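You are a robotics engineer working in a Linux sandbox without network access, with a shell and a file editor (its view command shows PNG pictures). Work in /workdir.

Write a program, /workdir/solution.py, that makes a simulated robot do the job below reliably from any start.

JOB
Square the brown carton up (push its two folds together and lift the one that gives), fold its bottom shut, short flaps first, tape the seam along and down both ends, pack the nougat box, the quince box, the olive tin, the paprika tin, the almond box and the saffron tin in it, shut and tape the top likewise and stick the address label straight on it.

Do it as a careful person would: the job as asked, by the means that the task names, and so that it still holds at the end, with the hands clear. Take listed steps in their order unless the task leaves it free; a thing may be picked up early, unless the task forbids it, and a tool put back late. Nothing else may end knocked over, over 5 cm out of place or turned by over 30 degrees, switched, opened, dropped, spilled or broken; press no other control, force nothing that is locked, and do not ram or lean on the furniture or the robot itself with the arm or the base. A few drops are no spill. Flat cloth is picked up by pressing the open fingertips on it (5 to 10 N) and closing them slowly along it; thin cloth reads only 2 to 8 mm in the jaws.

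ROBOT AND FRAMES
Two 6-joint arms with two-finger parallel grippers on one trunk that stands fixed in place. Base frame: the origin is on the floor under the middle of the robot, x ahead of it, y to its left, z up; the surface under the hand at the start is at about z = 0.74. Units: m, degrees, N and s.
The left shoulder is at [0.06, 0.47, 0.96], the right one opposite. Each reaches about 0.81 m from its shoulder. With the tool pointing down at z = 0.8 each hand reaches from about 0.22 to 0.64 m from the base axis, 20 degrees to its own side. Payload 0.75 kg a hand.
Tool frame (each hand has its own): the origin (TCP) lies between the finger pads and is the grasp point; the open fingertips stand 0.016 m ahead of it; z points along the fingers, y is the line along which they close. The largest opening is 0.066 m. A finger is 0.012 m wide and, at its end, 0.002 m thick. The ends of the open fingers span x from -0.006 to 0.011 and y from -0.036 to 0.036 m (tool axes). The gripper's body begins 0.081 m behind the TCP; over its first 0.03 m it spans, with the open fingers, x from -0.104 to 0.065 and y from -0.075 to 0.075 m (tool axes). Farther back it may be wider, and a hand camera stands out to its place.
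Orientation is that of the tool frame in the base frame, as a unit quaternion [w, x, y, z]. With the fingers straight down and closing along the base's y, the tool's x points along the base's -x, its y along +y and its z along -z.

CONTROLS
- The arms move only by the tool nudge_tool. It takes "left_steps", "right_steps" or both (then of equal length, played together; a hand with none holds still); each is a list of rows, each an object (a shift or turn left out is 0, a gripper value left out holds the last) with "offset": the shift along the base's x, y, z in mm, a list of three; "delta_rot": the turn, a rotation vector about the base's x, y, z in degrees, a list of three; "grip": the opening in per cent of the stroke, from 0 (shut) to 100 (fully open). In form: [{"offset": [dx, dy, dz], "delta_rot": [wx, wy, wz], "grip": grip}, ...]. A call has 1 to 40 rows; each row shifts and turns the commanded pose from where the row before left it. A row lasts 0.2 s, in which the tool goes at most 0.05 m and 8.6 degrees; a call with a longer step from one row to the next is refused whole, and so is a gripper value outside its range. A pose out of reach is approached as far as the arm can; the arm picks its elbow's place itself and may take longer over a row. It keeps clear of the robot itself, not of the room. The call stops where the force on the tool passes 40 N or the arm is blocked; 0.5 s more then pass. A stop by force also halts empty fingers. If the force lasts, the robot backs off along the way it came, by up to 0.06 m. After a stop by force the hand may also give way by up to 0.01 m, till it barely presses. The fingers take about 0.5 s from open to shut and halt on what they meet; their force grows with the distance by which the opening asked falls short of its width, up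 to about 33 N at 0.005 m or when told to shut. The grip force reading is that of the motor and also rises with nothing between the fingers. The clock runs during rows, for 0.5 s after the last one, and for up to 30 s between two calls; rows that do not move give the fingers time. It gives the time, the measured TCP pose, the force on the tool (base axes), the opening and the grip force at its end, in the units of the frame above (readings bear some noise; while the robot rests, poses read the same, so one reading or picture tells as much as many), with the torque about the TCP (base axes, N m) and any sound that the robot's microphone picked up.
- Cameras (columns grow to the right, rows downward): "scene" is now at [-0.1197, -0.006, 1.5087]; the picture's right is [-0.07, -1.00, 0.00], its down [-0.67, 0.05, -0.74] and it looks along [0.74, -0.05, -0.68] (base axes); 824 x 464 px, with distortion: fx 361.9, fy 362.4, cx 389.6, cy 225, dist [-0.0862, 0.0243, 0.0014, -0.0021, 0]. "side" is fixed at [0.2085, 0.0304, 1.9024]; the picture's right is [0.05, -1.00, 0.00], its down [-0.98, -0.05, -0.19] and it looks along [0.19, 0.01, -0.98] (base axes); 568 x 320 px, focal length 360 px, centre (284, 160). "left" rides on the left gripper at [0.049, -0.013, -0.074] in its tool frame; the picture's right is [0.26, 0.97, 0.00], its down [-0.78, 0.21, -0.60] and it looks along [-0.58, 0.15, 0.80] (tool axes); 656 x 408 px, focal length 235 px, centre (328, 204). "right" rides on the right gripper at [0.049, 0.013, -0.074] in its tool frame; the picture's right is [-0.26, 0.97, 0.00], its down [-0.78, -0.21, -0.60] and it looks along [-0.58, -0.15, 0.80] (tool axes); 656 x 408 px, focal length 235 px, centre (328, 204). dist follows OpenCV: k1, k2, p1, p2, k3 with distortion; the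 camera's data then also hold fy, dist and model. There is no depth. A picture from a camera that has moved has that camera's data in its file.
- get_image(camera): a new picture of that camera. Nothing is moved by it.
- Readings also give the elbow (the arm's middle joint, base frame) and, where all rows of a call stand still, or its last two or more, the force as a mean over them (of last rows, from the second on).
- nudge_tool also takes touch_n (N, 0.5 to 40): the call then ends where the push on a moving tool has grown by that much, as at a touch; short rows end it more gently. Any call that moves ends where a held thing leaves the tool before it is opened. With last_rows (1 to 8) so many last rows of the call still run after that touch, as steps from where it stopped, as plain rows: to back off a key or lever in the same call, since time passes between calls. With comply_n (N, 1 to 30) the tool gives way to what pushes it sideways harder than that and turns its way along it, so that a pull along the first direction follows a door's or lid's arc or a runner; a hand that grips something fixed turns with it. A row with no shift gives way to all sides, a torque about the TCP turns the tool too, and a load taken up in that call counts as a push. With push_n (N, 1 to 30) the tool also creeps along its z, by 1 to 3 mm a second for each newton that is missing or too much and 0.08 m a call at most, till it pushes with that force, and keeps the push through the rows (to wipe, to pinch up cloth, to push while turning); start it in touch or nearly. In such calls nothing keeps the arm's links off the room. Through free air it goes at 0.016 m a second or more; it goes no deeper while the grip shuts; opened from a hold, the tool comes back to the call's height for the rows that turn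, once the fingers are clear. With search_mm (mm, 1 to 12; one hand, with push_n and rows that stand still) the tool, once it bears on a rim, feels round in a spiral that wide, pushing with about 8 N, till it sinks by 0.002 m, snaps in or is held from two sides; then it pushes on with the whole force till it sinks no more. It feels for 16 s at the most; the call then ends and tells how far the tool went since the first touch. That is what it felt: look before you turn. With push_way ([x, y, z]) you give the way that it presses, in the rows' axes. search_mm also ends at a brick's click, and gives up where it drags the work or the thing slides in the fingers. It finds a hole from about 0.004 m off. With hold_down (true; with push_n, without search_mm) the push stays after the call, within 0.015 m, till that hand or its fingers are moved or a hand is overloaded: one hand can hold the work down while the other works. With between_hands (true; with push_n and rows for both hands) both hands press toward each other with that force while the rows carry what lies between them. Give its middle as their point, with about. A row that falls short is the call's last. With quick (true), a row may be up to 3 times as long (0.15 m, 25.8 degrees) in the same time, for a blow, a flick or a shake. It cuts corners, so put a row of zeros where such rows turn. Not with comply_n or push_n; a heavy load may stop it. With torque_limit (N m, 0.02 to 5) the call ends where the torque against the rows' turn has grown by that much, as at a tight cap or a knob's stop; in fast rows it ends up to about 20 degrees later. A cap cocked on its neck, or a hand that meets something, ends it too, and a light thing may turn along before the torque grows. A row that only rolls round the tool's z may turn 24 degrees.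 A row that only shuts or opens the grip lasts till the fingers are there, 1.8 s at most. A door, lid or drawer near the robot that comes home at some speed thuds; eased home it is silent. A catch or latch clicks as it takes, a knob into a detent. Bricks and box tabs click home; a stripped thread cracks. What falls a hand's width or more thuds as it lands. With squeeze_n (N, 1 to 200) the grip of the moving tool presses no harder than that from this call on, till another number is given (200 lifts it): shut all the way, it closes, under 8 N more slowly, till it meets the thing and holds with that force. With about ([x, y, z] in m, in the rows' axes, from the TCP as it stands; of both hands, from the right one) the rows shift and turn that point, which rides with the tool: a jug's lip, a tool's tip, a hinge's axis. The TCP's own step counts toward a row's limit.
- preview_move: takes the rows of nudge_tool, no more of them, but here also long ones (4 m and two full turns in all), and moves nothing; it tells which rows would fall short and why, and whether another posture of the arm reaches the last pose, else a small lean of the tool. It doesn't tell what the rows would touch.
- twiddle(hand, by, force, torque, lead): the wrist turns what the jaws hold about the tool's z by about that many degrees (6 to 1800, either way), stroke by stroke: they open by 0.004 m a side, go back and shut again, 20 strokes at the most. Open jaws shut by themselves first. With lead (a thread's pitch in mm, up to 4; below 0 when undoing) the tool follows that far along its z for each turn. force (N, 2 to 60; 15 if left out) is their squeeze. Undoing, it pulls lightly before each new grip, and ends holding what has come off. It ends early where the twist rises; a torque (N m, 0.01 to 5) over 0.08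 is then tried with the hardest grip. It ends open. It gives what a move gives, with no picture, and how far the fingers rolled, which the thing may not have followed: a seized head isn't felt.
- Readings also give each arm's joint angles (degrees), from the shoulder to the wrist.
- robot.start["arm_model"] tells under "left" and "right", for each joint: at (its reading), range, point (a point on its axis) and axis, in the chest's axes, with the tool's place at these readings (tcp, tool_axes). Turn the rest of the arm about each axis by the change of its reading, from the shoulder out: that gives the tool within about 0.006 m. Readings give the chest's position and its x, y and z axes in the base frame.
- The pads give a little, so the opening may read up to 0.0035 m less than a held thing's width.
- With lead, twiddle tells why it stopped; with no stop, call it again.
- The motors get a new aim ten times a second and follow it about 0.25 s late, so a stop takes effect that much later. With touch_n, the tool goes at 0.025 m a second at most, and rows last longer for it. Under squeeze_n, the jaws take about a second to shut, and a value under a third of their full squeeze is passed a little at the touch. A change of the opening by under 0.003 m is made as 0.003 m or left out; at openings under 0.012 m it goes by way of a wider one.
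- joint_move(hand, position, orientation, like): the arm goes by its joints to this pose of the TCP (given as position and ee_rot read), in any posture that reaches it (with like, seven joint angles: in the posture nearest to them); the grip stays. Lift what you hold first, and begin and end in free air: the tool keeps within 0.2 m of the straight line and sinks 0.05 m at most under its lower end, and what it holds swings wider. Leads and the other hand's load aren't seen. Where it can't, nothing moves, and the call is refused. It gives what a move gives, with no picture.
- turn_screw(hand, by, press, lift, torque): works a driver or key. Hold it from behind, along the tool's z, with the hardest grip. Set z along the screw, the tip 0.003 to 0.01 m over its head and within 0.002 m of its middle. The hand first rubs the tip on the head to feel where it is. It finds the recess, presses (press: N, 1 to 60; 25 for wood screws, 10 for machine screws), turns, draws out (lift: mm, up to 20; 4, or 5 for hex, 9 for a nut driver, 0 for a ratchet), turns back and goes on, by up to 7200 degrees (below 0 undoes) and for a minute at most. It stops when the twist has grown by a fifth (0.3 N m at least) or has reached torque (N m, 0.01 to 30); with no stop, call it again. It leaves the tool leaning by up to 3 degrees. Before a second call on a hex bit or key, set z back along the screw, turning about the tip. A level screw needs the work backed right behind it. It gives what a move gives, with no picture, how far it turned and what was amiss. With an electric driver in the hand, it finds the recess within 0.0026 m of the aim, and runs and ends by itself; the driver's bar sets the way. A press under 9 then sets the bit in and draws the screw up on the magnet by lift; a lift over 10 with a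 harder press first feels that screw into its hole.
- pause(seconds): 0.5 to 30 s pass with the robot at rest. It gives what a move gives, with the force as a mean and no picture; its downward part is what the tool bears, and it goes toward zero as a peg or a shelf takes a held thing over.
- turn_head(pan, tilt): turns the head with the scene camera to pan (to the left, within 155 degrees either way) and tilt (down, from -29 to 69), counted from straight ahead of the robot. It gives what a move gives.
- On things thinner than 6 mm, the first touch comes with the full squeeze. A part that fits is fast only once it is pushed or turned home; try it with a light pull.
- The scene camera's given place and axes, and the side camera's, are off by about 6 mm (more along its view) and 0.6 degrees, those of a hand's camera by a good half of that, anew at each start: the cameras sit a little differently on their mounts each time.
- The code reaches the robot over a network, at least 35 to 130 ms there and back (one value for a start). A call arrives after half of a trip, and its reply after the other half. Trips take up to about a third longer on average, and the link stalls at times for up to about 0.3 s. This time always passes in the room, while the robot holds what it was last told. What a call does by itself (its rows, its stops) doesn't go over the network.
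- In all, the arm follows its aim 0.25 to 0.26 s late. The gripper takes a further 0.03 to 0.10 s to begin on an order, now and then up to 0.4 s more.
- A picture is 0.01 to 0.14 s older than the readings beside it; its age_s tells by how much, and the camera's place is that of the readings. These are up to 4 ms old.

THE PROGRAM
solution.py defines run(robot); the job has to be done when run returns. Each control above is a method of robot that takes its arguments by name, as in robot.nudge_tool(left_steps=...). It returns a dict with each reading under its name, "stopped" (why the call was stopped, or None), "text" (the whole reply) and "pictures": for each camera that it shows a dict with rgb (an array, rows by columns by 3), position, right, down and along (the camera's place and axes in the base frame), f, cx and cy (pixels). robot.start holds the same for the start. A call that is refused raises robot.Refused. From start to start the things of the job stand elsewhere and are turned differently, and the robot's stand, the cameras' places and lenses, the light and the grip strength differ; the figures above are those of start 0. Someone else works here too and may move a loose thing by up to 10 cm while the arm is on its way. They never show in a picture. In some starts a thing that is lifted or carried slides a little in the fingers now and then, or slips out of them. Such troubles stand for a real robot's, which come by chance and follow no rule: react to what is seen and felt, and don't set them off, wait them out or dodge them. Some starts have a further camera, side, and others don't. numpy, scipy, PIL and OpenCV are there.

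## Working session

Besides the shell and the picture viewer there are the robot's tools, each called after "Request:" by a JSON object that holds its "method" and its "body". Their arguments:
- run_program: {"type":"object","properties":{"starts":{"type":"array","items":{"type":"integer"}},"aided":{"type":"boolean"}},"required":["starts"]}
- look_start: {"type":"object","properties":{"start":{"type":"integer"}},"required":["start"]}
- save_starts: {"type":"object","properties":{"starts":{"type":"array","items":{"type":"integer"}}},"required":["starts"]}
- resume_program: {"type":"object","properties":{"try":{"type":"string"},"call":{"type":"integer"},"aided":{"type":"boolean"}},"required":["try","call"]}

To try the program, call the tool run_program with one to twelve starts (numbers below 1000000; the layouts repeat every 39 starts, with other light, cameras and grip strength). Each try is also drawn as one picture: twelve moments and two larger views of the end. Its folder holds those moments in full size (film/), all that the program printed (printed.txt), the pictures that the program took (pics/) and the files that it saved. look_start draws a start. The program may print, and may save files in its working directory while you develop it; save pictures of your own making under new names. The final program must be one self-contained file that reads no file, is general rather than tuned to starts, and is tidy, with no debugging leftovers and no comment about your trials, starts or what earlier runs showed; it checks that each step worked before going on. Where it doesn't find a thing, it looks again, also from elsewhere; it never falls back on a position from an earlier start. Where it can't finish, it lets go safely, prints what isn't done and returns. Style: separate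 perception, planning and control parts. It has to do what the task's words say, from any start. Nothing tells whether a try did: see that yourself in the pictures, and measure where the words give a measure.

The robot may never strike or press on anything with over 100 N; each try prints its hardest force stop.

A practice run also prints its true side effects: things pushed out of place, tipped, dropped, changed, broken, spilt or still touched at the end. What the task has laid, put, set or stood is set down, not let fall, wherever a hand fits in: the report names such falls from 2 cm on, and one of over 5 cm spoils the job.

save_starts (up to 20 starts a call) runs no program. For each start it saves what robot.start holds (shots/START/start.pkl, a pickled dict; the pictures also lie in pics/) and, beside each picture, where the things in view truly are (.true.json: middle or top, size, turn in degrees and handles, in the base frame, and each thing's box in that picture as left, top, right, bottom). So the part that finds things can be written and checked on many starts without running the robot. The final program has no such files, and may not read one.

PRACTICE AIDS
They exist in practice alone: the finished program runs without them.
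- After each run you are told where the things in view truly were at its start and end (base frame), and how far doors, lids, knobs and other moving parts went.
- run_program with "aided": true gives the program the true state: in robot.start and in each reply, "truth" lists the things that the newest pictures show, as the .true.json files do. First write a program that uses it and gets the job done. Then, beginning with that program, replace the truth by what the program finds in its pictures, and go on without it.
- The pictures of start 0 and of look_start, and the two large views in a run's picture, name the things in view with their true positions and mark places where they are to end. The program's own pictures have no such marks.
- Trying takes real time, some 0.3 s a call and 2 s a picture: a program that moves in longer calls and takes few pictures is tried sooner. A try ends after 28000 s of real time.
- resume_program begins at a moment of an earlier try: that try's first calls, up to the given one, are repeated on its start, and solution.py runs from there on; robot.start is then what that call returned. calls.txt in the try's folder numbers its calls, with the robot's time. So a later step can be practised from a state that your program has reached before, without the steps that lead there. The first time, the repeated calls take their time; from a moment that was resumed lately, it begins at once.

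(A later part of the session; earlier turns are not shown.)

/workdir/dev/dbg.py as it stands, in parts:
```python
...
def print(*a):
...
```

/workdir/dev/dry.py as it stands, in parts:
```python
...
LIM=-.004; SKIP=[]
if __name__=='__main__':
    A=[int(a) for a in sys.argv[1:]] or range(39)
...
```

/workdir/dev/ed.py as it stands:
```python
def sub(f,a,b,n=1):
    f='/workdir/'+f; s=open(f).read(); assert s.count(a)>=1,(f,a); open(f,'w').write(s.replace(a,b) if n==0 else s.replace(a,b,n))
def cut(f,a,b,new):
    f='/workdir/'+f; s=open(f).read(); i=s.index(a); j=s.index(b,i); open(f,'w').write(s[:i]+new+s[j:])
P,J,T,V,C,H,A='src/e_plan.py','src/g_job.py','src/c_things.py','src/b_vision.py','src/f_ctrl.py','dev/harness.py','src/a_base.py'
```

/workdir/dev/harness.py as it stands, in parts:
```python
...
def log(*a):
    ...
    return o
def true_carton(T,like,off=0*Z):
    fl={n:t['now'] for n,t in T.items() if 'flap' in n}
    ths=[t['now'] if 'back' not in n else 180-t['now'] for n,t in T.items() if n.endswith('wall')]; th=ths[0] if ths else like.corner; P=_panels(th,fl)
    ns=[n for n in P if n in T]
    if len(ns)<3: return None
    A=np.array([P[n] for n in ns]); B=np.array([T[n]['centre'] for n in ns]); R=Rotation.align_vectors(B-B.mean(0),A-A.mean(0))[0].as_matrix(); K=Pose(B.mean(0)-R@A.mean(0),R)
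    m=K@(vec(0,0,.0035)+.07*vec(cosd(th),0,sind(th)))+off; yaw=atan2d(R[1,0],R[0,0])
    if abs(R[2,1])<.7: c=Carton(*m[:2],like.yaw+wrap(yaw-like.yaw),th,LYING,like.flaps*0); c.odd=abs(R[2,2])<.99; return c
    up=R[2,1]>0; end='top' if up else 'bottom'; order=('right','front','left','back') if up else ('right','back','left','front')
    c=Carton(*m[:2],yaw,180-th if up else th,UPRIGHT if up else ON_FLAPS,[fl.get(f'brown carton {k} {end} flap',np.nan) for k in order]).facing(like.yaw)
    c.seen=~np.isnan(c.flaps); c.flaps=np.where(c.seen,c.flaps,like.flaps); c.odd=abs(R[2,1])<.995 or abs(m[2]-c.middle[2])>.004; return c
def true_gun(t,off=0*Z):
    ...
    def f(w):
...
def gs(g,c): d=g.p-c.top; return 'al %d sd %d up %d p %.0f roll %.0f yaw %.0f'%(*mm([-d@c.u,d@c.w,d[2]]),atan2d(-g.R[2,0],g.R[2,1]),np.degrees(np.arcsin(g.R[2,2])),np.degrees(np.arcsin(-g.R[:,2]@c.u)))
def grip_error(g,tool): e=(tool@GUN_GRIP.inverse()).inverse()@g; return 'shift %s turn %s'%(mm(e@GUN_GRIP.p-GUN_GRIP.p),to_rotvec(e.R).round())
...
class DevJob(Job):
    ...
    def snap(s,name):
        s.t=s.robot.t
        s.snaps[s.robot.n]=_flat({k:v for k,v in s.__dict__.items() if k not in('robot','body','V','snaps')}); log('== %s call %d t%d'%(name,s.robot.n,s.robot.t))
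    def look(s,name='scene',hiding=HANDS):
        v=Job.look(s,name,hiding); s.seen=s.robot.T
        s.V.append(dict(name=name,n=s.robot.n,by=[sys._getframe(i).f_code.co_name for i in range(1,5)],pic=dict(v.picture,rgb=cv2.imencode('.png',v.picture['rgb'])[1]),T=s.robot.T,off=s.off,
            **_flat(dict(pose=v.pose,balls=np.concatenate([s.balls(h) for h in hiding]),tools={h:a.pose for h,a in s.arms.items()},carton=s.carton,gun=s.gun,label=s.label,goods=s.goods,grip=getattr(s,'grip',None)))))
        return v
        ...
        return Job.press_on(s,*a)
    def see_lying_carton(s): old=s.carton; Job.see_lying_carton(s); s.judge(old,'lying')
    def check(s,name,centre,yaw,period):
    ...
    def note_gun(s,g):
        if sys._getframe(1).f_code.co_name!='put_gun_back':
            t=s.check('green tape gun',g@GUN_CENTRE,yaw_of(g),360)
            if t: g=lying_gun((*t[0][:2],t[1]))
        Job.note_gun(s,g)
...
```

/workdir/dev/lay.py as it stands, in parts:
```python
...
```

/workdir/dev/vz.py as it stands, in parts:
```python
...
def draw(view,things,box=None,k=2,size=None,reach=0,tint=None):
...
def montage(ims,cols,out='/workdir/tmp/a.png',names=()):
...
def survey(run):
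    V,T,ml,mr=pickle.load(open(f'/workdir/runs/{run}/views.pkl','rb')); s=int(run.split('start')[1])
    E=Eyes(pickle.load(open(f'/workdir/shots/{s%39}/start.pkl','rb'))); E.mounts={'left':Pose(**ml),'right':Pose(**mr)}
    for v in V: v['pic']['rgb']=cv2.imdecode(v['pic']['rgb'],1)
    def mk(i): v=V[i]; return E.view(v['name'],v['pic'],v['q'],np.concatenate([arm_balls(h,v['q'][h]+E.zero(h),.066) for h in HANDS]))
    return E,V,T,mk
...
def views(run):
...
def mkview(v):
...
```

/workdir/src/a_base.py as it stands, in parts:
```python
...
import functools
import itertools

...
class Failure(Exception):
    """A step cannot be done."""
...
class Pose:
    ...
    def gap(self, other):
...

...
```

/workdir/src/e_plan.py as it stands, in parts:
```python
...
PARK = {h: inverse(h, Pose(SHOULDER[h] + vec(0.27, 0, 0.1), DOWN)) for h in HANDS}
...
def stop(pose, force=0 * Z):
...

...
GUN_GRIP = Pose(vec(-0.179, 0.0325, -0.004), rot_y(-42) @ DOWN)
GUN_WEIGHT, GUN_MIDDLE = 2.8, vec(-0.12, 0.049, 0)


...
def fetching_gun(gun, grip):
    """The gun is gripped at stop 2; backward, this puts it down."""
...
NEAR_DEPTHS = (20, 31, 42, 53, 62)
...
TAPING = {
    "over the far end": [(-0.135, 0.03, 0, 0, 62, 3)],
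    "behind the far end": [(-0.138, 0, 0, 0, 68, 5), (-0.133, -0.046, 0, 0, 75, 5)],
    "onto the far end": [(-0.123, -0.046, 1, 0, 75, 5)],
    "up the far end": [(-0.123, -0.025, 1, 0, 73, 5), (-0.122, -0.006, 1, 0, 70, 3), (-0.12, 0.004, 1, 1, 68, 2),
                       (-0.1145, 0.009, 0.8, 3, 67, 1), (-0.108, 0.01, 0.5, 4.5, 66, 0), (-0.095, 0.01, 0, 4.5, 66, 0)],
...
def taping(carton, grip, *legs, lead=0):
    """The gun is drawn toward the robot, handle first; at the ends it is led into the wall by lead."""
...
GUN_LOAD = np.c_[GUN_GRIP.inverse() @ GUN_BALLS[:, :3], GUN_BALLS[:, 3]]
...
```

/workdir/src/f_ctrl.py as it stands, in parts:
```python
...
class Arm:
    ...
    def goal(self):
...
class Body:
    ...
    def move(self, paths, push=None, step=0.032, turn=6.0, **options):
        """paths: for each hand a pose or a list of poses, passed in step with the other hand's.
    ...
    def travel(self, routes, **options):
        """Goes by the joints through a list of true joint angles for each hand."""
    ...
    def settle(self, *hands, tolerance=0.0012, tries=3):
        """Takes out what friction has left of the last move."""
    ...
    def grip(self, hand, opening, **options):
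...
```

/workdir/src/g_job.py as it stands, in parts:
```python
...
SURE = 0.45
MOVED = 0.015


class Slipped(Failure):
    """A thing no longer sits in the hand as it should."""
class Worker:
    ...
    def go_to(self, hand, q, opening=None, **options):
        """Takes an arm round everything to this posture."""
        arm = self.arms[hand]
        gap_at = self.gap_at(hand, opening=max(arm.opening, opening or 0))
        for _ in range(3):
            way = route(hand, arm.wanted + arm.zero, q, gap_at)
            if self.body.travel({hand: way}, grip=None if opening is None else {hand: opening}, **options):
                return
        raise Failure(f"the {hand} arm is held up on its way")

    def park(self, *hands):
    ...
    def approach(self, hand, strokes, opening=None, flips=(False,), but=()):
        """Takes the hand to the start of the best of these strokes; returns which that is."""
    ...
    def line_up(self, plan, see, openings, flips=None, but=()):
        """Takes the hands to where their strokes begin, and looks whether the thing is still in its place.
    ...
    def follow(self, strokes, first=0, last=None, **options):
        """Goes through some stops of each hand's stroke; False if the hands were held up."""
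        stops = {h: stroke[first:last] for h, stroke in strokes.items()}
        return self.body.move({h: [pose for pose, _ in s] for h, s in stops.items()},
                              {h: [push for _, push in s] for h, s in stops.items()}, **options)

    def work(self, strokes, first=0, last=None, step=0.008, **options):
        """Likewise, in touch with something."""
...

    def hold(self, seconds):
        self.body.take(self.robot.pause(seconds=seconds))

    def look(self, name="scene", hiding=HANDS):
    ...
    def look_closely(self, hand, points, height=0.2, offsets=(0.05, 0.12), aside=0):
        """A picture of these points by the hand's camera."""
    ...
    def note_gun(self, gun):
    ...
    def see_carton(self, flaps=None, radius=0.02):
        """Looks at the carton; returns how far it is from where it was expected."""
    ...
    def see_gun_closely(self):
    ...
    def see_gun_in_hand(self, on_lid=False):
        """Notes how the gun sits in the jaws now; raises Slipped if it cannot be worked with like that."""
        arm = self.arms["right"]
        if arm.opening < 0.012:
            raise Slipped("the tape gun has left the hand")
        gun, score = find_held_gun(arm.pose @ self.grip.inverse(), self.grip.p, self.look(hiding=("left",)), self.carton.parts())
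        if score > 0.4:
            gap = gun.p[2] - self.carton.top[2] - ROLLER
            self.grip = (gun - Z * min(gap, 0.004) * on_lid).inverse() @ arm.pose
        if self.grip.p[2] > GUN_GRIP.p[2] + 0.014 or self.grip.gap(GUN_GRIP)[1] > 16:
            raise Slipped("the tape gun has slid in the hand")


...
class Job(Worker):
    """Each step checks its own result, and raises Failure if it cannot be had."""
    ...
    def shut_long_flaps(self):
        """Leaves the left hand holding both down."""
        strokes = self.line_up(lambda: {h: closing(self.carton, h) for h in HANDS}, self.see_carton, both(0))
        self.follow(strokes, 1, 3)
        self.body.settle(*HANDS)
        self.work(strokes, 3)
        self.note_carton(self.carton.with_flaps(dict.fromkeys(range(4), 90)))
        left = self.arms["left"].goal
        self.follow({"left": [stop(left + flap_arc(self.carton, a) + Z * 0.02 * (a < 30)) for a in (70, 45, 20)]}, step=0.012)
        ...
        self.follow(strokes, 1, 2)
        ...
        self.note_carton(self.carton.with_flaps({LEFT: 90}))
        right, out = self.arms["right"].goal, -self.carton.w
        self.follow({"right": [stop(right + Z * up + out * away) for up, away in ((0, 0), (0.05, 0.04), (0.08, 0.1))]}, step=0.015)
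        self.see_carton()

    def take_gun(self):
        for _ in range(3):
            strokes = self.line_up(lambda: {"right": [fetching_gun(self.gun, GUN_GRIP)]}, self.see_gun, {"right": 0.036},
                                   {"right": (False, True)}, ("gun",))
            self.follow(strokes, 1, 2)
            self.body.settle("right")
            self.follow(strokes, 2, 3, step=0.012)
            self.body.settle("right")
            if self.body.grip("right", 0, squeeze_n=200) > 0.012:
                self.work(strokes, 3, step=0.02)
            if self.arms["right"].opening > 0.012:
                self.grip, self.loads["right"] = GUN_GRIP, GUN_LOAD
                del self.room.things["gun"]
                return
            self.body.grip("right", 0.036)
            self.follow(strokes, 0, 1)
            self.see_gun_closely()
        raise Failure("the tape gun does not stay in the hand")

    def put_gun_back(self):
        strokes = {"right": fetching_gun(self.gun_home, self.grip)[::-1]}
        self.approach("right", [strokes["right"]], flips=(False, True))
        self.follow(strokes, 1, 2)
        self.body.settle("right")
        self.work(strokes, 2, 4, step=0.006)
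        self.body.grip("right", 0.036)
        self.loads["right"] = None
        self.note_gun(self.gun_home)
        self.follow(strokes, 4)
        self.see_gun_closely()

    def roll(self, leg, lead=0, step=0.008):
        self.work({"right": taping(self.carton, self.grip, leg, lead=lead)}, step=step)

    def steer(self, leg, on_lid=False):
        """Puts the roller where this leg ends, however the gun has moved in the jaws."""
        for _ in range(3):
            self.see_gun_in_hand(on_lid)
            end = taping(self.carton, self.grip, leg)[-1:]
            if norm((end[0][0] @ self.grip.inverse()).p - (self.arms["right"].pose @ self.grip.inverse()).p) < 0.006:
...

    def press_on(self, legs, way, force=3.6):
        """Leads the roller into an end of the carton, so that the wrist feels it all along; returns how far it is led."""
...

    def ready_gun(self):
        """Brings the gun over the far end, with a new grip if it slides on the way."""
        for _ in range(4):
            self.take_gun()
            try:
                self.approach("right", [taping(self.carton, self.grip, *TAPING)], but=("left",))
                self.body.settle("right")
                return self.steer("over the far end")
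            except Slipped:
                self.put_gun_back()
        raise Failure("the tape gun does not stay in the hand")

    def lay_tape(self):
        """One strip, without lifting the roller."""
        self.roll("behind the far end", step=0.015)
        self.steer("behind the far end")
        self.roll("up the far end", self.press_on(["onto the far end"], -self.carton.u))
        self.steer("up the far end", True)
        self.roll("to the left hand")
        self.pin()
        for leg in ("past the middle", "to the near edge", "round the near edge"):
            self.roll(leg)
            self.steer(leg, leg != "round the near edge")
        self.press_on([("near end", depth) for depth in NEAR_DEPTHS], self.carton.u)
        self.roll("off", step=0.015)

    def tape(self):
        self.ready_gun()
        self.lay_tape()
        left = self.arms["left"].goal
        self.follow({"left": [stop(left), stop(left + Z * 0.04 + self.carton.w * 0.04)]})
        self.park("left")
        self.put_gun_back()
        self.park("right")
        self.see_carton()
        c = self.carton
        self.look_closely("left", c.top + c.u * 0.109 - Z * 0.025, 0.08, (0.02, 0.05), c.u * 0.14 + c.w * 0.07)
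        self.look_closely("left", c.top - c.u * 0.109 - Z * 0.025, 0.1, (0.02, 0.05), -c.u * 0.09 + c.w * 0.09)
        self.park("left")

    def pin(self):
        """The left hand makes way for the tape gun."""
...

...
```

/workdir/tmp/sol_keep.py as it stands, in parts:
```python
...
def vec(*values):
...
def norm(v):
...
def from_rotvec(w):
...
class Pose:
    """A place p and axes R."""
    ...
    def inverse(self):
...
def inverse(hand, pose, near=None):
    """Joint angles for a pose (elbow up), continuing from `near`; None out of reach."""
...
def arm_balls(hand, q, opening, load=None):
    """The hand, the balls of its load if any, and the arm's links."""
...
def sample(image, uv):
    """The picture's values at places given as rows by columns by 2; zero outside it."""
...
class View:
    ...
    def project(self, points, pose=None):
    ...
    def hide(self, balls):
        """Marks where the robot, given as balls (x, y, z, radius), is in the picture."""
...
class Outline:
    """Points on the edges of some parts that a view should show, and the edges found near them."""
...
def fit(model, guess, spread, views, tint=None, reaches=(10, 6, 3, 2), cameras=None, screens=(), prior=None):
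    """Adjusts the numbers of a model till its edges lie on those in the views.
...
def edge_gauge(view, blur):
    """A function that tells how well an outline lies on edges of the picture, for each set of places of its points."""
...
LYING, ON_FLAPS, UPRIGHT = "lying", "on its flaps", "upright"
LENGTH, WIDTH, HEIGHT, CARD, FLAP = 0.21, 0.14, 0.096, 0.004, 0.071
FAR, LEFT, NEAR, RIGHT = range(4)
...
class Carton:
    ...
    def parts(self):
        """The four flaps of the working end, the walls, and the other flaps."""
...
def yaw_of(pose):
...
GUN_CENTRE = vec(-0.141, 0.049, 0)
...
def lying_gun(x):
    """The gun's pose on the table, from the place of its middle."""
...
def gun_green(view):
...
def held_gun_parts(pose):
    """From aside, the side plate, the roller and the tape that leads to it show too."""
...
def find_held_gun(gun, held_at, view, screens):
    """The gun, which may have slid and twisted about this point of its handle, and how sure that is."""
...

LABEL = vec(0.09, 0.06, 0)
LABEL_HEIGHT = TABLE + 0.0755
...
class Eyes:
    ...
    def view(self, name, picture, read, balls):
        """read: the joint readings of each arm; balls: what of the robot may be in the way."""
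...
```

Request:
{"method": "resume_program", "body": {"try": "077_start3", "call": 121, "aided": true}}

```text
start 3: the program ran to its end; ended at 328 s after 41 calls; force stops 0; side effects: pc gun is still touched; parcel front bottom is still touched; picture: runs/084_start3/film.png
truly, at the start (base frame, m): brown carton middle [0.348, -0.019, 0.742], turned -118.0 degrees; nougat box middle [0.568, 0.365, 0.762], turned -76.0 degrees; brown carton inside top [0.311, 0.001, 0.813], turned -118.0 degrees; quince box middle [0.478, 0.396, 0.767], turned -76.0 degrees; olive tin middle [0.503, 0.295, 0.765], turned -76.0 degrees; paprika tin middle [0.398, 0.386, 0.77], turned -76.0 degrees; almond box middle [0.425, 0.276, 0.768], turned -76.0 degrees; saffron tin middle [0.35, 0.316, 0.762], turned -76.0 degrees; address label middle [0.33, -0.521, 0.815], turned -75.0 degrees; goods board middle [0.471, 0.341, 0.745], turned -76.0 degrees; brown carton left wall middle [0.364, 0.012, 0.748], turned to 2.0 degrees (shut 90.0, open 0.0); brown carton left top flap middle [0.435, -0.026, 0.748], turned to 0.0 degrees (shut 90.0, open 0.0); brown carton front top flap middle [0.421, -0.059, 0.742], turned to 0.0 degrees (shut 90.0, open 0.0); brown carton back wall middle [0.281, -0.142, 0.751], turned to 178.0 degrees (shut 90.0, open 0.0); brown carton left bottom flap middle [0.294, 0.05, 0.748], turned to 0.0 degrees (shut 90.0, open 0.0); brown carton front bottom flap middle [0.274, 0.021, 0.742], turned to 0.0 degrees (shut 90.0, open 0.0)
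truly, at the end (base frame, m): brown carton middle [0.311, -0.01, 0.859], turned -147.0 degrees; nougat box middle [0.568, 0.365, 0.762], turned -76.0 degrees; quince box middle [0.478, 0.396, 0.767], turned -76.0 degrees; olive tin middle [0.503, 0.295, 0.765], turned -76.0 degrees; paprika tin middle [0.398, 0.386, 0.77], turned -76.0 degrees; almond box middle [0.425, 0.276, 0.768], turned -76.0 degrees; saffron tin middle [0.35, 0.316, 0.762], turned -76.0 degrees; address label middle [0.33, -0.521, 0.815], turned -75.0 degrees; brown carton front bottom flap middle [0.33, -0.039, 0.907], turned to 90.3 degrees (shut 90.0, open 0.0); brown carton right bottom flap middle [0.289, -0.111, 0.903], turned to 90.1 degrees (shut 90.0, open 0.0); green tape gun middle [0.276, -0.108, 1.062], turned 32.0 degrees; brown carton back bottom flap middle [0.365, -0.103, 0.907], turned to 90.3 degrees (shut 90.0, open 0.0); brown carton right wall middle [0.258, -0.129, 0.859], turned to 87.7 degrees (shut 90.0, open 0.0); brown carton left bottom flap middle [0.407, -0.031, 0.903], turned to 90.0 degrees (shut 90.0, open 0.0); brown carton back wall middle [0.384, -0.133, 0.859], turned to 92.3 degrees (shut 90.0, open 0.0); brown carton front top flap middle [0.312, -0.011, 0.775], turned to 2.7 degrees (shut 90.0, open 0.0)
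truly, parts that move: brown carton left wall turns from 90 (shut) to 0 (open) degrees: 2 at the start, 2 to 2 on the way, 2 at the end; brown carton left top flap turns from 90 (shut) to 0 (open) degrees: 0 at the start, 0 to 0 on the way, 0 at the end; brown carton front top flap turns from 90 (shut) to 0 (open) degrees: 0 at the start, 0 to 4.1 on the way, 2.7 at the end; brown carton back wall turns from 90 (shut) to 0 (open) degrees: 178 at the start, 92.3 to 178 on the way, 92.3 at the end; brown carton left bottom flap turns from 90 (shut) to 0 (open) degrees: 0 at the start, 0 to 90.1 on the way, 90 at the end; brown carton front bottom flap turns from 90 (shut) to 0 (open) degrees: 0 at the start, 0 to 90.4 on the way, 90.3 at the end; brown carton right bottom flap turns from 90 (shut) to 0 (open) degrees: 90 at the start, 90 to 90.2 on the way, 90.1 at the end; brown carton right wall turns from 90 (shut) to 0 (open) degrees: 87.7 at the start, 87.7 to 87.7 on the way, 87.7 at the end
```

```bash
cd /workdir && export PYTHONPATH=dev:$PYTHONPATH; grep -v "   gun" runs/084_start3/log.txt; python3 tmp/v3.py 084_start3
```

```text
== taping the bottom call 121 t277
    free t6 0.07
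    onto the far end lead 9.0 t6 -0.37 al -121 sd -5 up -46 p 74 roll 0 yaw 5
      true al -122 sd -8 up -45 p 73 roll 2 yaw 4 on [356, -70] y33 c87.7 [90, 90, 90, 90]
    up the far end lead 9.0 t6 -0.41 al -99 sd -6 up 8 p 66 roll -0 yaw 1
      true al -109 sd -6 up 11 p 62 roll 1 yaw 0 on [356, -70] y33 c87.7 [90, 90, 90, 90]
  pin 155 on [356, -70] y33 c87.7 [90, 90, 90, 90] d [1, -1] -0.2 0.3
Traceback (most recent call last):
  File "solution.py", line 2274, in lay_tape
    self.steer(leg, leg != "round the near edge")
    
  File "solution.py", line 2233, in steer
    self.see_gun_in_hand(on_lid)
    
  File "solution.py", line 2511, in see_gun_in_hand
    try: Job.see_gun_in_hand(s,*a)
         
  File "solution.py", line 1996, in see_gun_in_hand
    raise Slipped("the tape gun has slid in the hand")
<run_path>.Slipped: the tape gun has slid in the hand

cpu 5Traceback (most recent call last):
  File "/workdir/tmp/v3.py", line 16, in <module>
    montage(ims,3)
    ~~~~~~~^^^^^^^
  File "/workdir/dev/vz.py", line 22, in montage
    ims=ims+[ims[0]*0]*(-len(ims)%cols); cv2.imwrite(out,np.vstack([np.hstack(ims[i:i+cols]) for i in range(0,len(ims),cols)]))
             ~~~^^^
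IndexError: list index out of range
```

View /workdir/tmp/a.png

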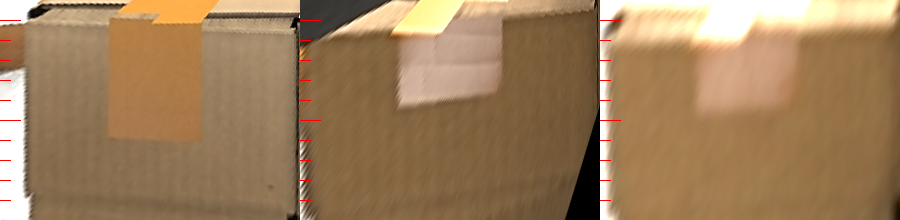

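```bash
cd /workdir && grep "   gun" runs/084_start3/log.txt
```

```text
   gun 140 al -139 sd -4 up 25 p 62 roll 1 yaw 5 | true al -138 sd -4 up 24 p 63 roll 1 yaw 5 shift [8, 2, -2] turn [ 1. -2. -1.] w21.7 
   gun 142 al -134 sd 0 up 28 p 63 roll -1 yaw 3 | true al -134 sd 0 up 28 p 63 roll 0 yaw 1 shift [7, 1, -2] turn [-1. -1. -1.] w21.7 
   gun 144 al -133 sd 0 up -49 p 75 roll -1 yaw 5 | true al -131 sd -3 up -48 p 75 roll 1 yaw 3 shift [7, 1, -2] turn [-0. -2. -1.] w21.7 
   gun 149 al -115 sd -7 up 12 p 61 roll -0 yaw 1 | true al -109 sd -7 up 11 p 62 roll 1 yaw 0 shift [8, 1, -2] turn [ 1. -1.  3.] w22.3 
   gun 151 al -95 sd -1 up 12 p 67 roll 1 yaw 1 | true al -92 sd 0 up 12 p 67 roll 1 yaw -1 shift [9, 1, -1] turn [ 1. -1.  3.] w22.2 
   gun 158 al 46 sd 0 up 12 p 60 roll -0 yaw -1 | true al 41 sd 1 up 12 p 57 roll 1 yaw -2 shift [7, 1, -2] turn [-0. -2.  2.] w22.1 
   gun 160 al 40 sd 8 up 12 p 58 roll -3 yaw -0 | true al 31 sd 5 up 12 p 53 roll -0 yaw -1 shift [9, 1, -2] turn [ 1. -1.  3.] w22.1 
   gun 162 al 56 sd -84 up 32 p 53 roll 19 yaw 15 | true al 30 sd 4 up 12 p 51 roll 2 yaw -2 shift [9, 1, -2] turn [ 1. -1.  2.] w22.1 the tape gun has slid in the hand
```

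```bash
cd /workdir && export PYTHONPATH=dev:$PYTHONPATH && cat > tmp/g1.py <<'E'
from vz import *
import sys
V=[v for v in views(sys.argv[1]) if v['by'][0]=='see_gun_in_hand' and v['n'] in eval(sys.argv[2])]; ims=[]
for v in V:
    w=mkview(v); t=true_gun(v['T']['green tape gun'],v['off']); prior=v['tools']['right']@v['grip'].inverse()
    g,s=find_held_gun(prior,v['grip'].p,w,v['carton'].parts()); c=w.project(t@vec(-.12,.03,0)); box=np.r_[c-(100,85),c+(100,85)]
    print(v['n'],'prior',gs(prior,v['carton']),'| est',gs(g,v['carton']),'%.2f'%s,'| true',gs(t,v['carton']))
    ims+=[draw(w,[held_gun_parts(t)],box,size=(420,357)),draw(w,[held_gun_parts(g)],box,size=(420,357))]
montage(ims[::2]+ims[1::2],len(V))
E
python3 tmp/g1.py 084_start3 "(158,160,162)"
```

```text
158 prior al 35 sd 2 up 12 p 56 roll -1 yaw 0 | est al 46 sd 0 up 7 p 60 roll -0 yaw -1 0.53 | true al 41 sd 1 up 12 p 57 roll 1 yaw -2
160 prior al 38 sd 3 up 13 p 56 roll -1 yaw -0 | est al 40 sd 8 up 4 p 58 roll -3 yaw -0 0.60 | true al 31 sd 5 up 12 p 53 roll -0 yaw -1
162 prior al 38 sd 5 up 12 p 56 roll -1 yaw -0 | est al 56 sd -84 up 36 p 53 roll 19 yaw 15 0.45 | true al 30 sd 4 up 12 p 51 roll 2 yaw -2
```

View /workdir/tmp/a.png

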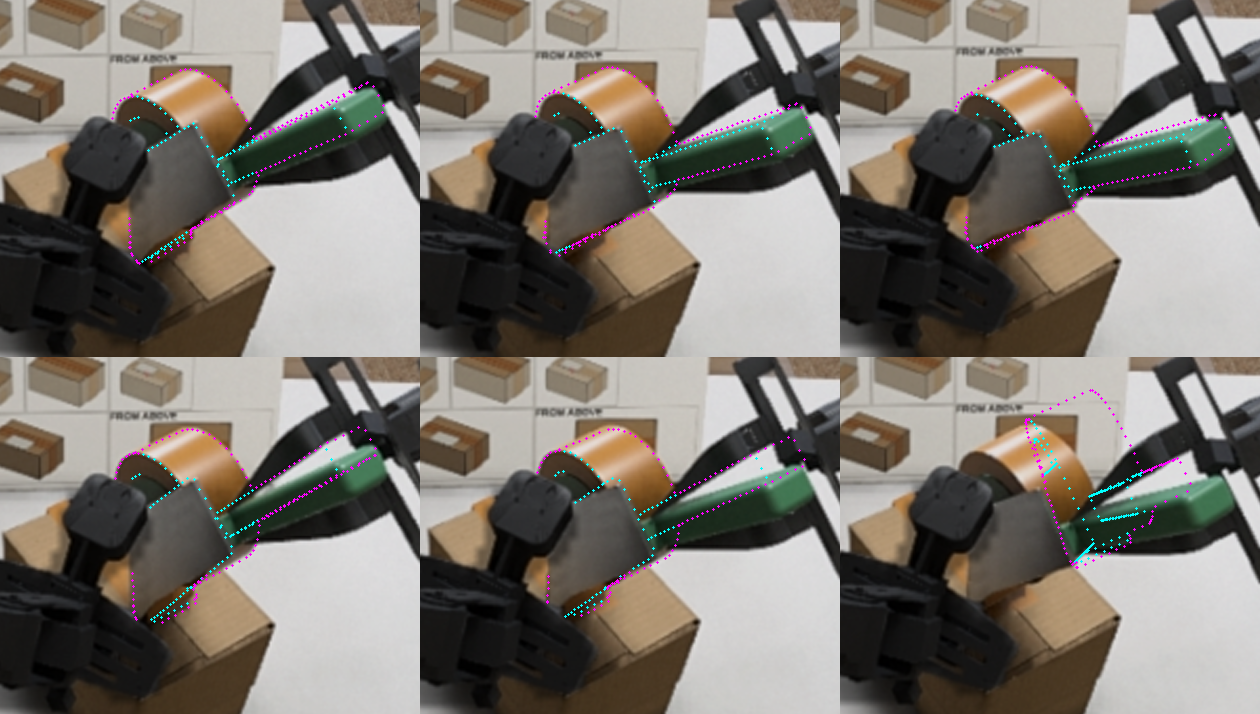

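```bash
cd /workdir && export PYTHONPATH=dev:$PYTHONPATH OMP_NUM_THREADS=1 && cat > tmp/g2.py <<'E'
from vz import *
import sys,os
D=[]
for run in sorted(os.listdir('runs')):
    if run<'074' or not os.path.exists(f'runs/{run}/views.pkl'): continue
    for v in views(run):
        if v['name']=='scene' and v['by'][0] in('see_gun_in_hand',) and 'green tape gun' in v['T']:
            t=true_gun(v['T']['green tape gun'],v['off']); 
            if norm(t@GUN_GRIP.p-v['tools']['right'].p)>.06: continue
            v['balls']=v['balls'][v['balls'][:,:3]@Y>-9]; w=mkview(v)
            if len(v['balls'])>1.5*len(arm_balls('left',PARK['left'],.066)): w.hide(v['balls'][:len(arm_balls('left',PARK['left'],.066))])
            D.append((run[:3],v,w,t))
def test(f,show=0):
    rng=np.random.default_rng(0); E=[]
    for run,v,w,t in D:
        tool=v['tools']['right']
        for prior in (tool@GUN_GRIP.inverse(), t@Pose(GUN_GRIP.p+rng.normal(0,.002,3),from_rotvec(rng.normal(0,1.5,3)))@Pose(-GUN_GRIP.p,np.eye(3))):
            g,s=f(prior,(prior.inverse()@tool).p,w,v['carton'].parts()); d=g.p-t.p; c=v['carton']; E.append([-d@c.u*1e3,d@c.w*1e3,d[2]*1e3,s,norm(prior.p-t.p)*1e3])
            if show and norm(d)>show: print(run,v['n'],np.array(E[-1]),'%.2f'%s,grip_error(t,tool))
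    E=np.array(E); n=np.linalg.norm(E[:,:3],axis=1); print(len(E),'median',np.median(E[:,:3],0),'p50,90,97',np.percentile(n,(50,90,97)),'>7:',(n>7).sum(),'score p5,50 %.2f %.2f'%tuple(np.percentile(E[:,3],(5,50))))
if __name__=='__main__':
    test(find_held_gun)
    def mk(wc,reaches,wo=0):
      def f(gun, held_at, view, screens):
        def slid(x): return gun @ Pose(held_at + x[:3], from_rotvec(x[3:])) @ Pose(-held_at, np.eye(3))
        def model(x): return held_gun_parts(slid(x))
        gauge, outline = edge_gauge(view, 1.0), Outline(model(np.zeros(6)), view, screens=screens)
        if len(outline.uv) < 30: return gun, 0
        small = [(slide, 0, rise, -lever * skew, twist, lever) for slide in np.arange(-0.008, 0.017, 0.004) for rise in (-0.003, 0.002)
                 for twist in np.arange(-9, 9.1, 1.5) for lever in np.arange(-6, 8.1, 2) for skew in (0, 1)]
        large = [(slide, 0, rise, 0, twist, lever) for slide in np.arange(-0.008, 0.029, 0.006) for rise in np.arange(-0.039, 0.01, 0.004)
                 for twist in np.arange(-25, 25.1, 2) for lever in (-2, 1)]
        slips, points = np.array(small + large), gun.inverse() @ outline.points - held_at
        places = gun @ (points @ Rotation.from_rotvec(slips[:, 3:], degrees=True).as_matrix().transpose(0, 2, 1) + held_at + slips[:, None, :3])
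        scores = gauge(outline, places) - 0.04 * (np.arange(len(slips)) >= len(small))
        for part,tint,wt in ((1,gun_green(view),wc),(2,view.tint(30,9,.46),wo)):
            m=outline.rim&(outline.index==part)
            if m.sum()>3 and wt:
                uv,out=view.project(places[:,m]),outline.normal[m]*2; scores=scores+wt*(sample(tint,uv-out)-sample(tint,uv+out)).mean(1)
        x, _ = fit(model, slips[scores.argmax()], (0.004, 0.002, 0.002, 1.5, 1.5, 1.5), [view], None, reaches, screens=screens)
        return slid(x), scores.max()
      return f
    test(mk(.3,(2,2))); test(mk(.3,(2,2),.2),.008); test(mk(.5,(1,1),.3))
E
time python3 tmp/g2.py
```

```text
102 median [-0.8 -0.4  1.3] p50,90,97 [ 5.1 13.8 38.8] >7: 29 score p5,50 0.34 0.63
102 median [-0.9 -0.3  1.6] p50,90,97 [ 4.6 14.6 37.6] >7: 30 score p5,50 0.44 0.73
074 178 [-3.1 -0.6  7.4  0.7 17.8] 0.75 shift [10, 1, 1] turn [ 0. -4.  2.]
074 178 [-1.7 -0.  10.   0.8  4. ] 0.76 shift [10, 1, 1] turn [ 0. -4.  2.]
074 190 [6.6 3.7 3.6 0.8 4.1] 0.81 shift [10, 3, 6] turn [-7. -4.  6.]
074 192 [-4.1  5.6  7.   0.8 25.9] 0.85 shift [12, -1, 8] turn [-1. -5.  1.]
074 192 [-5.8  0.8  7.6  0.9  2.8] 0.89 shift [12, -1, 8] turn [-1. -5.  1.]
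076 144 [-8.7 -6.7 -8.8  0.8  7.4] 0.77 shift [13, 1, -34] turn [ -4. -17.  -2.]
076 146 [-12.   -7.  -10.5   0.6  22.4] 0.63 shift [12, 1, -34] turn [ -3. -18.  -2.]
076 151 [-6.5 -1.9 -4.9  0.8  7.7] 0.78 shift [13, 2, -33] turn [ -0. -17.   0.]
076 160 [-29.8 -22.4  34.9   0.3  54. ] 0.28 shift [50, -2, -21] turn [ 21. -19.  -9.]
076 160 [ -9.  -30.9   1.8   0.4   3.1] 0.41 shift [50, -2, -21] turn [ 21. -19.  -9.]
077 143 [-9.9 -3.6  7.5  0.6  8.2] 0.62 shift [6, 1, 3] turn [-0. -4. -2.]
077 148 [-4.8  0.2  8.6  0.8  6.2] 0.78 shift [6, 1, 2] turn [ 1. -4. -1.]
077 163 [ 4.1  3.7  6.8  0.9 11.1] 0.92 shift [5, 1, 2] turn [ 1. -7. -3.]
080 159 [-12.2  -2.6   7.7   0.8   3. ] 0.77 shift [7, 1, 1] turn [ 1. -3. -1.]
080 167 [-0.9  2.5 10.   0.7 18.1] 0.70 shift [7, 2, 1] turn [ 0. -4.  3.]
080 177 [33.3 10.7 -6.4  0.4 93.2] 0.44 shift [9, 3, 3] turn [ -4. -28.   6.]
080 177 [-9.8 -8.4 -9.1  1.   3.5] 0.98 shift [9, 3, 3] turn [ -4. -28.   6.]
080 179 [33.  12.6 -7.2  0.5 93.2] 0.46 shift [9, 4, 3] turn [ -4. -28.   6.]
080 179 [-15.9  -1.6   7.3   0.7  11. ] 0.75 shift [9, 4, 3] turn [ -4. -28.   6.]
080 181 [32.4 13.4 -7.2  0.5 94.1] 0.45 shift [9, 3, 4] turn [ -4. -28.   6.]
080 181 [-17.6  -7.9  -6.1   0.9   5.2] 0.85 shift [9, 3, 4] turn [ -4. -28.   6.]
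083 143 [-9.2 -4.7 -6.9  0.6  7.3] 0.62 shift [8, 2, 3] turn [ 1. -4. -1.]
083 161 [ 3.9 -0.4  7.7  0.9  5.1] 0.89 shift [8, 1, 4] turn [ 0. -6. -1.]
084 140 [-7.7 -3.6 -5.8  0.7  5.5] 0.67 shift [8, 2, -2] turn [ 1. -2. -1.]
084 158 [-4.3 -1.4  9.6  0.8  6.6] 0.81 shift [7, 1, -2] turn [-0. -2.  2.]
084 160 [1.7 0.6 8.7 0.8 7.3] 0.82 shift [9, 1, -2] turn [ 1. -1.  3.]
084 162 [-3.1 -1.6  8.6  0.8  4.3] 0.81 shift [9, 1, -2] turn [ 1. -1.  2.]
102 median [-0.8 -0.3  1.6] p50,90,97 [ 5.  13.9 35.5] >7: 32 score p5,50 0.48 0.76
102 median [-0.7  0.1  2.2] p50,90,97 [ 5.2 13.3 32.2] >7: 34 score p5,50 0.61 0.85
real	3m45.559s
user	3m30.485s
sys	0m22.501s
```

```bash
cd /workdir && export PYTHONPATH=dev:$PYTHONPATH OMP_NUM_THREADS=1 && cat > tmp/g3.py <<'E'
from g2 import *
def track(f,show=0):
    E=[]; last=None
    for run,v,w,t in D:
        if run=='080' and v['n']>170 or run=='076' and v['n']>155: continue
        tool=v['tools']['right']; c=v['carton']
        if last!=run: grip=Pose(GUN_GRIP.p-X*.007,GUN_GRIP.R); last=run
        prior=tool@grip.inverse(); g,s=f(prior,grip.p,w,c.parts()); grip=g.inverse()@tool
        d=g.p-t.p; E.append([-d@c.u*1e3,d@c.w*1e3,d[2]*1e3,s,norm(prior.p-t.p)*1e3])
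        if show and norm(d)>show: print(run,v['n'],np.array(E[-1]),'%.2f'%s,grip_error(t,tool))
    E=np.array(E); n=np.linalg.norm(E[:,:3],axis=1); print(len(E),'median',np.median(E[:,:3],0),'rms',np.sqrt((E[:,:3]**2).mean(0)),'p50,90,97',np.percentile(n,(50,90,97)),'>7:',(n>7).sum(),'score p5,50 %.2f %.2f'%tuple(np.percentile(E[:,3],(5,50))))
def mk(wc,pen,cap,tie,reaches=(2,2),spread=(0.003, 0.001, 0.002, 1.5, 2, 2)):
      def f(gun, held_at, view, screens):
        def slid(x): return gun @ Pose(held_at + x[:3], from_rotvec(x[3:])) @ Pose(-held_at, np.eye(3))
        def model(x): return held_gun_parts(slid(x))
        gauge, outline = edge_gauge(view, 1.0), Outline(model(np.zeros(6)), view, screens=screens)
        if len(outline.uv) < 30: return gun, 0
        small = [(slide, 0, rise, -lever * skew, twist, lever) for slide in np.arange(-0.008, 0.013, 0.004) for rise in (-0.003, 0, 0.003)
                 for twist in np.arange(-9, 9.1, 1.5) for lever in np.arange(-6, 6.1, 1.5) for skew in (0, 1)]
        large = [(slide, 0, rise, 0, twist, lever) for slide in np.arange(-0.008, 0.029, 0.006) for rise in np.arange(-0.039, 0.01, 0.004)
                 for twist in np.arange(-25, 25.1, 2) for lever in (-2, 1)]
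        slips, points = np.array(small + large), gun.inverse() @ outline.points - held_at
        places = gun @ (points @ Rotation.from_rotvec(slips[:, 3:], degrees=True).as_matrix().transpose(0, 2, 1) + held_at + slips[:, None, :3])
        scores = gauge(outline, places); m=outline.rim&(outline.index==1); tint=gun_green(view)
        if m.sum()>3: uv,out=view.project(places[:,m]),outline.normal[m]*2; scores=scores+wc*(sample(tint,uv-out)-sample(tint,uv+out)).mean(1)
        cost=((slips/(.004,1,.003,6,4,3))**2).sum(1); best=(scores-np.minimum(pen*cost,cap)).argmax()
        x, _ = fit(model, slips[best], spread, [view], None, reaches, screens=screens, prior=slips[best]*(1-tie*(pen*cost[best]<cap)))
        return slid(x), scores[best]
      return f
if __name__=='__main__':
  for a in eval(sys.argv[1]): print(a,end=' '); track(mk(*a) if a else find_held_gun,float(sys.argv[2]))
E
cd /workdir; export PYTHONPATH=tmp:$PYTHONPATH; (python3 tmp/g3.py "[0,(.3,.02,.15,0),(.3,.02,.15,1),(0,.02,.15,1)]" 0 > tmp/o1 &  python3 tmp/g3.py "[(.3,.04,.2,1),(.15,.02,.15,1,(3,2,2)),(.3,.02,.15,1,(2,2),(.0015,.0005,.001,1,1.5,1.5))]" 0 > tmp/o2; wait); cat tmp/o1 tmp/o2
```

```text
0 46 median [-1.4 -0.8  0.1] rms [4.2 6.3 4.3] p50,90,97 [ 4.  10.5 24.3] >7: 11 score p5,50 0.53 0.63
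(0.3, 0.02, 0.15, 0) 46 median [-0.6  0.6  1.4] rms [1.9 1.8 2.6] p50,90,97 [3.1 4.9 8.1] >7: 2 score p5,50 0.65 0.78
(0.3, 0.02, 0.15, 1) 46 median [-0.3  1.7  1.2] rms [2.3 2.7 2.9] p50,90,97 [3.4 7.5 9.7] >7: 5 score p5,50 0.64 0.77
(0, 0.02, 0.15, 1) 46 median [-0.3  1.6  1.2] rms [2.4 2.9 2.8] p50,90,97 [ 3.4  6.3 10.8] >7: 4 score p5,50 0.58 0.64
(0.3, 0.04, 0.2, 1) 46 median [-0.3  1.6  1.3] rms [2.4 2.8 3. ] p50,90,97 [3.4 7.6 9.7] >7: 6 score p5,50 0.64 0.77
(0.15, 0.02, 0.15, 1, (3, 2, 2)) 46 median [-0.3  1.6  1.2] rms [2.4 2.7 2.9] p50,90,97 [3.5 7.6 9.9] >7: 6 score p5,50 0.62 0.70
(0.3, 0.02, 0.15, 1, (2, 2), (0.0015, 0.0005, 0.001, 1, 1.5, 1.5)) 46 median [-0.3  1.4  1.4] rms [2.5 3.2 3.6] p50,90,97 [ 3.2 10.6 11.1] >7: 9 score p5,50 0.65 0.78
```

```bash
cd /workdir && export PYTHONPATH=dev:$PYTHONPATH && cat > tmp/e.py <<'E'
from ed import *
cut(T,"    small = [(slide, 0, rise","LABEL = vec(",'''    small = [(slide, 0, rise, -lever * skew, twist, lever) for slide in np.arange(-0.008, 0.013, 0.004) for rise in (-0.003, 0, 0.003)
             for twist in np.arange(-9, 9.1, 1.5) for lever in np.arange(-6, 6.1, 1.5) for skew in (0, 1)]
    large = [(slide, 0, rise, 0, twist, lever) for slide in np.arange(-0.008, 0.029, 0.006) for rise in np.arange(-0.039, 0.01, 0.004)
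             for twist in np.arange(-25, 25.1, 2) for lever in (-2, 1)]
    slips, points = np.array(small + large), gun.inverse() @ outline.points - held_at
    turns = Rotation.from_rotvec(slips[:, 3:], degrees=True).as_matrix()
    places = gun @ (points @ turns.transpose(0, 2, 1) + held_at + slips[:, None, :3])
    scores, handle = gauge(outline, places), outline.rim & (outline.index == 1)
    if handle.sum() > 3:
        green, uv, out = gun_green(view), view.project(places[:, handle]), outline.normal[handle] * 2
        scores = scores + 0.3 * (sample(green, uv - out) - sample(green, uv + out)).mean(1)
    best = (scores - np.minimum(0.02 * ((slips / (0.004, 1, 0.003, 6, 4, 3)) ** 2).sum(1), 0.15)).argmax()
    x, _ = fit(model, slips[best], (0.003, 0.001, 0.002, 1.5, 2, 2), [view], None, (2, 2), screens=screens)
    return slid(x), scores[best]


def tape_contrast(view, middle, along, across):
    """How much the colour of a patch on the seam differs from that of the card on both its sides."""
    grid = np.stack(np.meshgrid(np.linspace(-0.004, 0.004, 4), np.linspace(-0.007, 0.007, 7)), -1) @ np.array([along, across])
    shades = [np.log(np.median(sample(view.rgb, view.project(middle + across * aside + grid)), (0, 1)) + 0.02)
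              for aside in (-0.046, -0.009, 0.009, 0.046)]
    step = (shades[1] + shades[2] - shades[0] - shades[3]) / 2
    return norm(step - step.mean())


def tape_on_lid(carton, view):
    return min(tape_contrast(view, carton.top + carton.u * along, carton.u, carton.w) for along in np.linspace(-0.09, 0.09, 7))


def tape_on_end(carton, view, side):
    wall = carton.wall(side)
    return min(tape_contrast(view, wall @ vec(0, CARD / 2, HEIGHT / 2 - depth), Z, wall.R[:, 0]) for depth in (0.018, 0.03))


''')
sub(J,'''        if arm.opening < 0.012:
            raise Slipped("the tape gun has left the hand")
        gun, score = find_held''','''        gun, score = find_held''')
sub(J,"        if score > 0.4:\n            gap","        if score > 0.5:\n            gap")
sub(J,'''            if self.body.travel({hand: way}, grip=None if opening is None else {hand: opening}, **options):
                return
''','''            if self.carrying(self.body.travel({hand: way}, grip=None if opening is None else {hand: opening}, **options)):
                return
''')
sub(J,'''        return self.body.move({h: [pose for pose, _ in s] for h, s in stops.items()},
                              {h: [push for _, push in s] for h, s in stops.items()}, **options)
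''','''        return self.carrying(self.body.move({h: [pose for pose, _ in s] for h, s in stops.items()},
                                            {h: [push for _, push in s] for h, s in stops.items()}, **options))

    def carrying(self, outcome):
        """Passes the outcome of a move on, unless a hand has lost its load in it."""
        for hand, arm in self.arms.items():
            if self.loads[hand] is not None and (arm.opening < 0.012 or not outcome and self.body.grip(hand, 0) < 0.012):
                self.loads[hand] = None
                raise Slipped(f"the {hand} hand has lost what it held")
        return outcome
''')
cut(J,"    def take_gun(self):","    def roll(self",'''    def take_gun(self):
        strokes = self.line_up(lambda: {"right": [fetching_gun(self.gun, GUN_GRIP)]}, self.see_gun, {"right": 0.036},
                               {"right": (False, True)}, ("gun",))
        self.follow(strokes, 1, 2)
        self.body.settle("right")
        self.follow(strokes, 2, 3, step=0.012)
        self.body.settle("right")
        self.body.grip("right", 0, squeeze_n=200)
        self.grip, self.loads["right"] = GUN_GRIP - X * GUN_SAG, GUN_LOAD
        del self.room.things["gun"]
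        self.work(strokes, 3, step=0.02)

    def put_gun_down(self):
        """Lays the gun in its place, if it is still in the hand, and looks where it lies."""
        arm = self.arms["right"]
        with contextlib.suppress(Slipped):
            if self.loads["right"] is not None:
                strokes = {"right": fetching_gun(self.gun_home, self.grip + X * GUN_SAG)[::-1]}
                self.approach("right", [strokes["right"]], flips=(False, True))
                self.follow(strokes, 1, 2)
                self.body.settle("right")
                self.work(strokes, 2, 4, step=0.006)
        self.loads["right"] = None
        gun = arm.pose @ self.grip.inverse()
        self.note_gun(lying_gun((*(gun @ GUN_CENTRE)[:2], yaw_of(gun))))
        self.body.grip("right", 0.036)
        self.follow({"right": [stop(arm.goal - arm.goal.R[:, 2] * back + Z * up) for back, up in ((0.035, 0), (0.06, 0.03))]})
        self.see_gun_closely()

    def put_gun_back(self):
        for _ in range(4):
            self.put_gun_down()
            if norm(self.gun @ GUN_CENTRE - self.gun_home @ GUN_CENTRE) < 0.03 and self.gun.gap(self.gun_home)[1] < 18:
                return self.park("right")
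            with contextlib.suppress(Slipped):
                self.take_gun()
        raise Failure("the tape gun does not come back to its place")

''')
cut(J,"    def steer(self","    def press_on(",'''    def steer(self, leg):
        """Puts the roller where this leg ends, however the gun has moved in the jaws."""
        for _ in range(3):
            self.see_gun_in_hand()
            end = taping(self.carton, self.grip, leg)[-1:]
            if norm((end[0][0] @ self.grip.inverse()).p - (self.arms["right"].pose @ self.grip.inverse()).p) < 0.006:
                return
            self.work({"right": end})

''')
cut(J,"    def ready_gun(self):","    def pin(self):",'''    def ready_gun(self):
        """Brings the gun over the far end, with a new grip if it slides on the way."""
        for _ in range(5):
            try:
                self.take_gun()
                self.approach("right", [taping(self.carton, self.grip, *TAPING)], but=("left",))
                self.body.settle("right")
                return self.steer("over the far end")
            except Slipped:
                self.put_gun_down()
        raise Failure("the tape gun does not stay in the hand")

    def lay_tape(self):
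        """One strip, without lifting the roller."""
        self.roll("behind the far end", step=0.015)
        self.steer("behind the far end")
        self.roll("up the far end", self.press_on(["onto the far end"], -self.carton.u))
        self.roll("to the left hand")
        self.see_gun_in_hand(True)
        self.pin()
        for leg in ("past the middle", "to the near edge"):
            self.roll(leg)
            self.see_gun_in_hand(True)
        self.roll("round the near edge")
        self.steer("round the near edge")
        self.press_on([("near end", depth) for depth in NEAR_DEPTHS], self.carton.u)
        self.roll("off", step=0.015)

    def tape(self):
        for _ in range(4):
            self.ready_gun()
            try:
                self.lay_tape()
            except Slipped:
                with contextlib.suppress(Slipped):
                    self.lift_gun_off()
            self.back_off("left", self.carton.w * 0.04 + Z * 0.04)
            self.park("left")
            self.put_gun_back()
            self.see_carton(dict.fromkeys((LEFT, RIGHT), (10, 90)), 0.04)
            if self.is_taped():
                return
            self.shut_long_flaps()
        raise Failure("the tape does not take")

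    def lift_gun_off(self):
        roller = (self.arms["right"].pose @ self.grip.inverse()).p - self.carton.top
        out = self.carton.u * np.sign(roller @ self.carton.u) * 0.012 * (roller[2] < 0)
        self.back_off("right", out, out + Z * (0.06 - roller[2]))

    def is_taped(self):
        c, view = self.carton, self.look()
        if min(tape_on_lid(c, view), tape_on_end(c, view, NEAR)) < TAPE_SHOWS:
            return False
        view = self.look_closely("left", c.top + c.u * 0.109 - Z * 0.025, 0.08, (0.02, 0.05), c.u * 0.14 + c.w * 0.07)
        self.park("left")
        return tape_on_end(c, view, FAR) > TAPE_SHOWS

''')
sub(J,'''    def hold(self, seconds):''','''    def back_off(self, hand, *offsets):
        """The hand stops pressing and goes through these offsets from where it is."""
        return self.follow({hand: [stop(self.arms[hand].goal + offset) for offset in (0 * Z, *offsets)]}, step=0.015)

    def hold(self, seconds):''')
sub(J,'''        right, out = self.arms["right"].goal, -self.carton.w
        self.follow({"right": [stop(right + Z * up + out * away) for up, away in ((0, 0), (0.05, 0.04), (0.08, 0.1))]}, step=0.015)
''','''        self.back_off("right", Z * 0.05 - self.carton.w * 0.04, Z * 0.08 - self.carton.w * 0.1)
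''')
sub(J,"MOVED = 0.015\n","MOVED = 0.015\nTAPE_SHOWS = 0.05\n")
sub(P,"GUN_WEIGHT, GUN_MIDDLE = 2.8, vec(-0.12, 0.049, 0)","GUN_WEIGHT, GUN_MIDDLE = 2.8, vec(-0.12, 0.049, 0)\nGUN_SAG = 0.007  # how much lower it hangs than the joints tell")
sub(A,"import itertools","import contextlib\nimport itertools")
sub(H,"th=ths[0] if ths else like.corner;","th=_TH[0]=ths[0] if ths else _TH[0] or (180-like.corner if like.stance==UPRIGHT else like.corner);")
sub(H,"def true_carton(","_TH=[0]\ndef true_carton(")
sub(H,"!='put_gun_back'","!='put_gun_down'")
sub(H,"    def see_lying_carton(s)","""    def is_taped(s):
        n=len(s.V); r=Job.is_taped(s); c=s.carton; W=s.W[-(len(s.V)-n):]
        log('  taped',r,'lid %.2f near %.2f'%(tape_on_lid(c,W[0]),tape_on_end(c,W[0],NEAR)),'far %.2f'%tape_on_end(c,W[1],FAR) if len(W)>1 else ''); return r
    def see_lying_carton(s)""")
sub(H,"s.seen=s.robot.T\n","s.seen=s.robot.T; s.W=getattr(s,'W',[])[-3:]+[v]\n")
sub(H,"('robot','body','V','snaps')","('robot','body','V','W','snaps')")
E
python3 tmp/e.py && head -30 src/a_base.py && cat > tmp/t2.py <<'E'
from vz import *
for run in ('083_start3','077_start3','076_start17'):
  for v in views(run):
    if v['by'][0]=='see_carton' and v['by'][2]=='tape' or v['by'][1]=='tape' and v['name']=='left' or v['by'][2]=='turn_over' or v['by'][2]=='shut_long_flaps':
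        w=mkview(v); c=v['carton']; print(run,v['n'],v['name'],v['by'][2],'%.2f %.2f %.2f'%(tape_on_lid(c,w),tape_on_end(c,w,NEAR),tape_on_end(c,w,FAR)))
E
python3 tmp/t2.py
```

```text
"""Squares a flat carton up, shuts and tapes it, packs it, and labels it, with two soft arms."""
import functools
import contextlib
import itertools

import cv2
import numpy as np
from scipy.ndimage import map_coordinates
from scipy.optimize import least_squares
from scipy.spatial.transform import Rotation

# ======================================================================================
# Geometry and the arms' kinematics (metres and degrees)
# ======================================================================================

X, Y, Z = np.eye(3)
HANDS = ("left", "right")


class Failure(Exception):
    """A step cannot be done."""


def vec(*values):
    return np.array(values, float)


def norm(v):
    return float(np.linalg.norm(v))

083_start3 178 scene tape 0.09 0.17 0.27
083_start3 180 left run 0.00 0.00 0.25
083_start3 182 left run 0.03 0.28 0.06
083_start3 199 scene turn_over 0.01 0.01 0.00
077_start3 121 scene shut_long_flaps 0.00 0.16 0.01
077_start3 169 left run 0.39 0.74 0.02
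077_start3 182 scene tape 0.09 0.01 0.30
077_start3 200 scene turn_over 0.00 0.00 0.05
076_start17 128 scene shut_long_flaps 0.00 0.10 0.00
076_start17 170 left run 0.09 0.20 0.03
076_start17 190 scene tape 0.00 0.01 0.08
```

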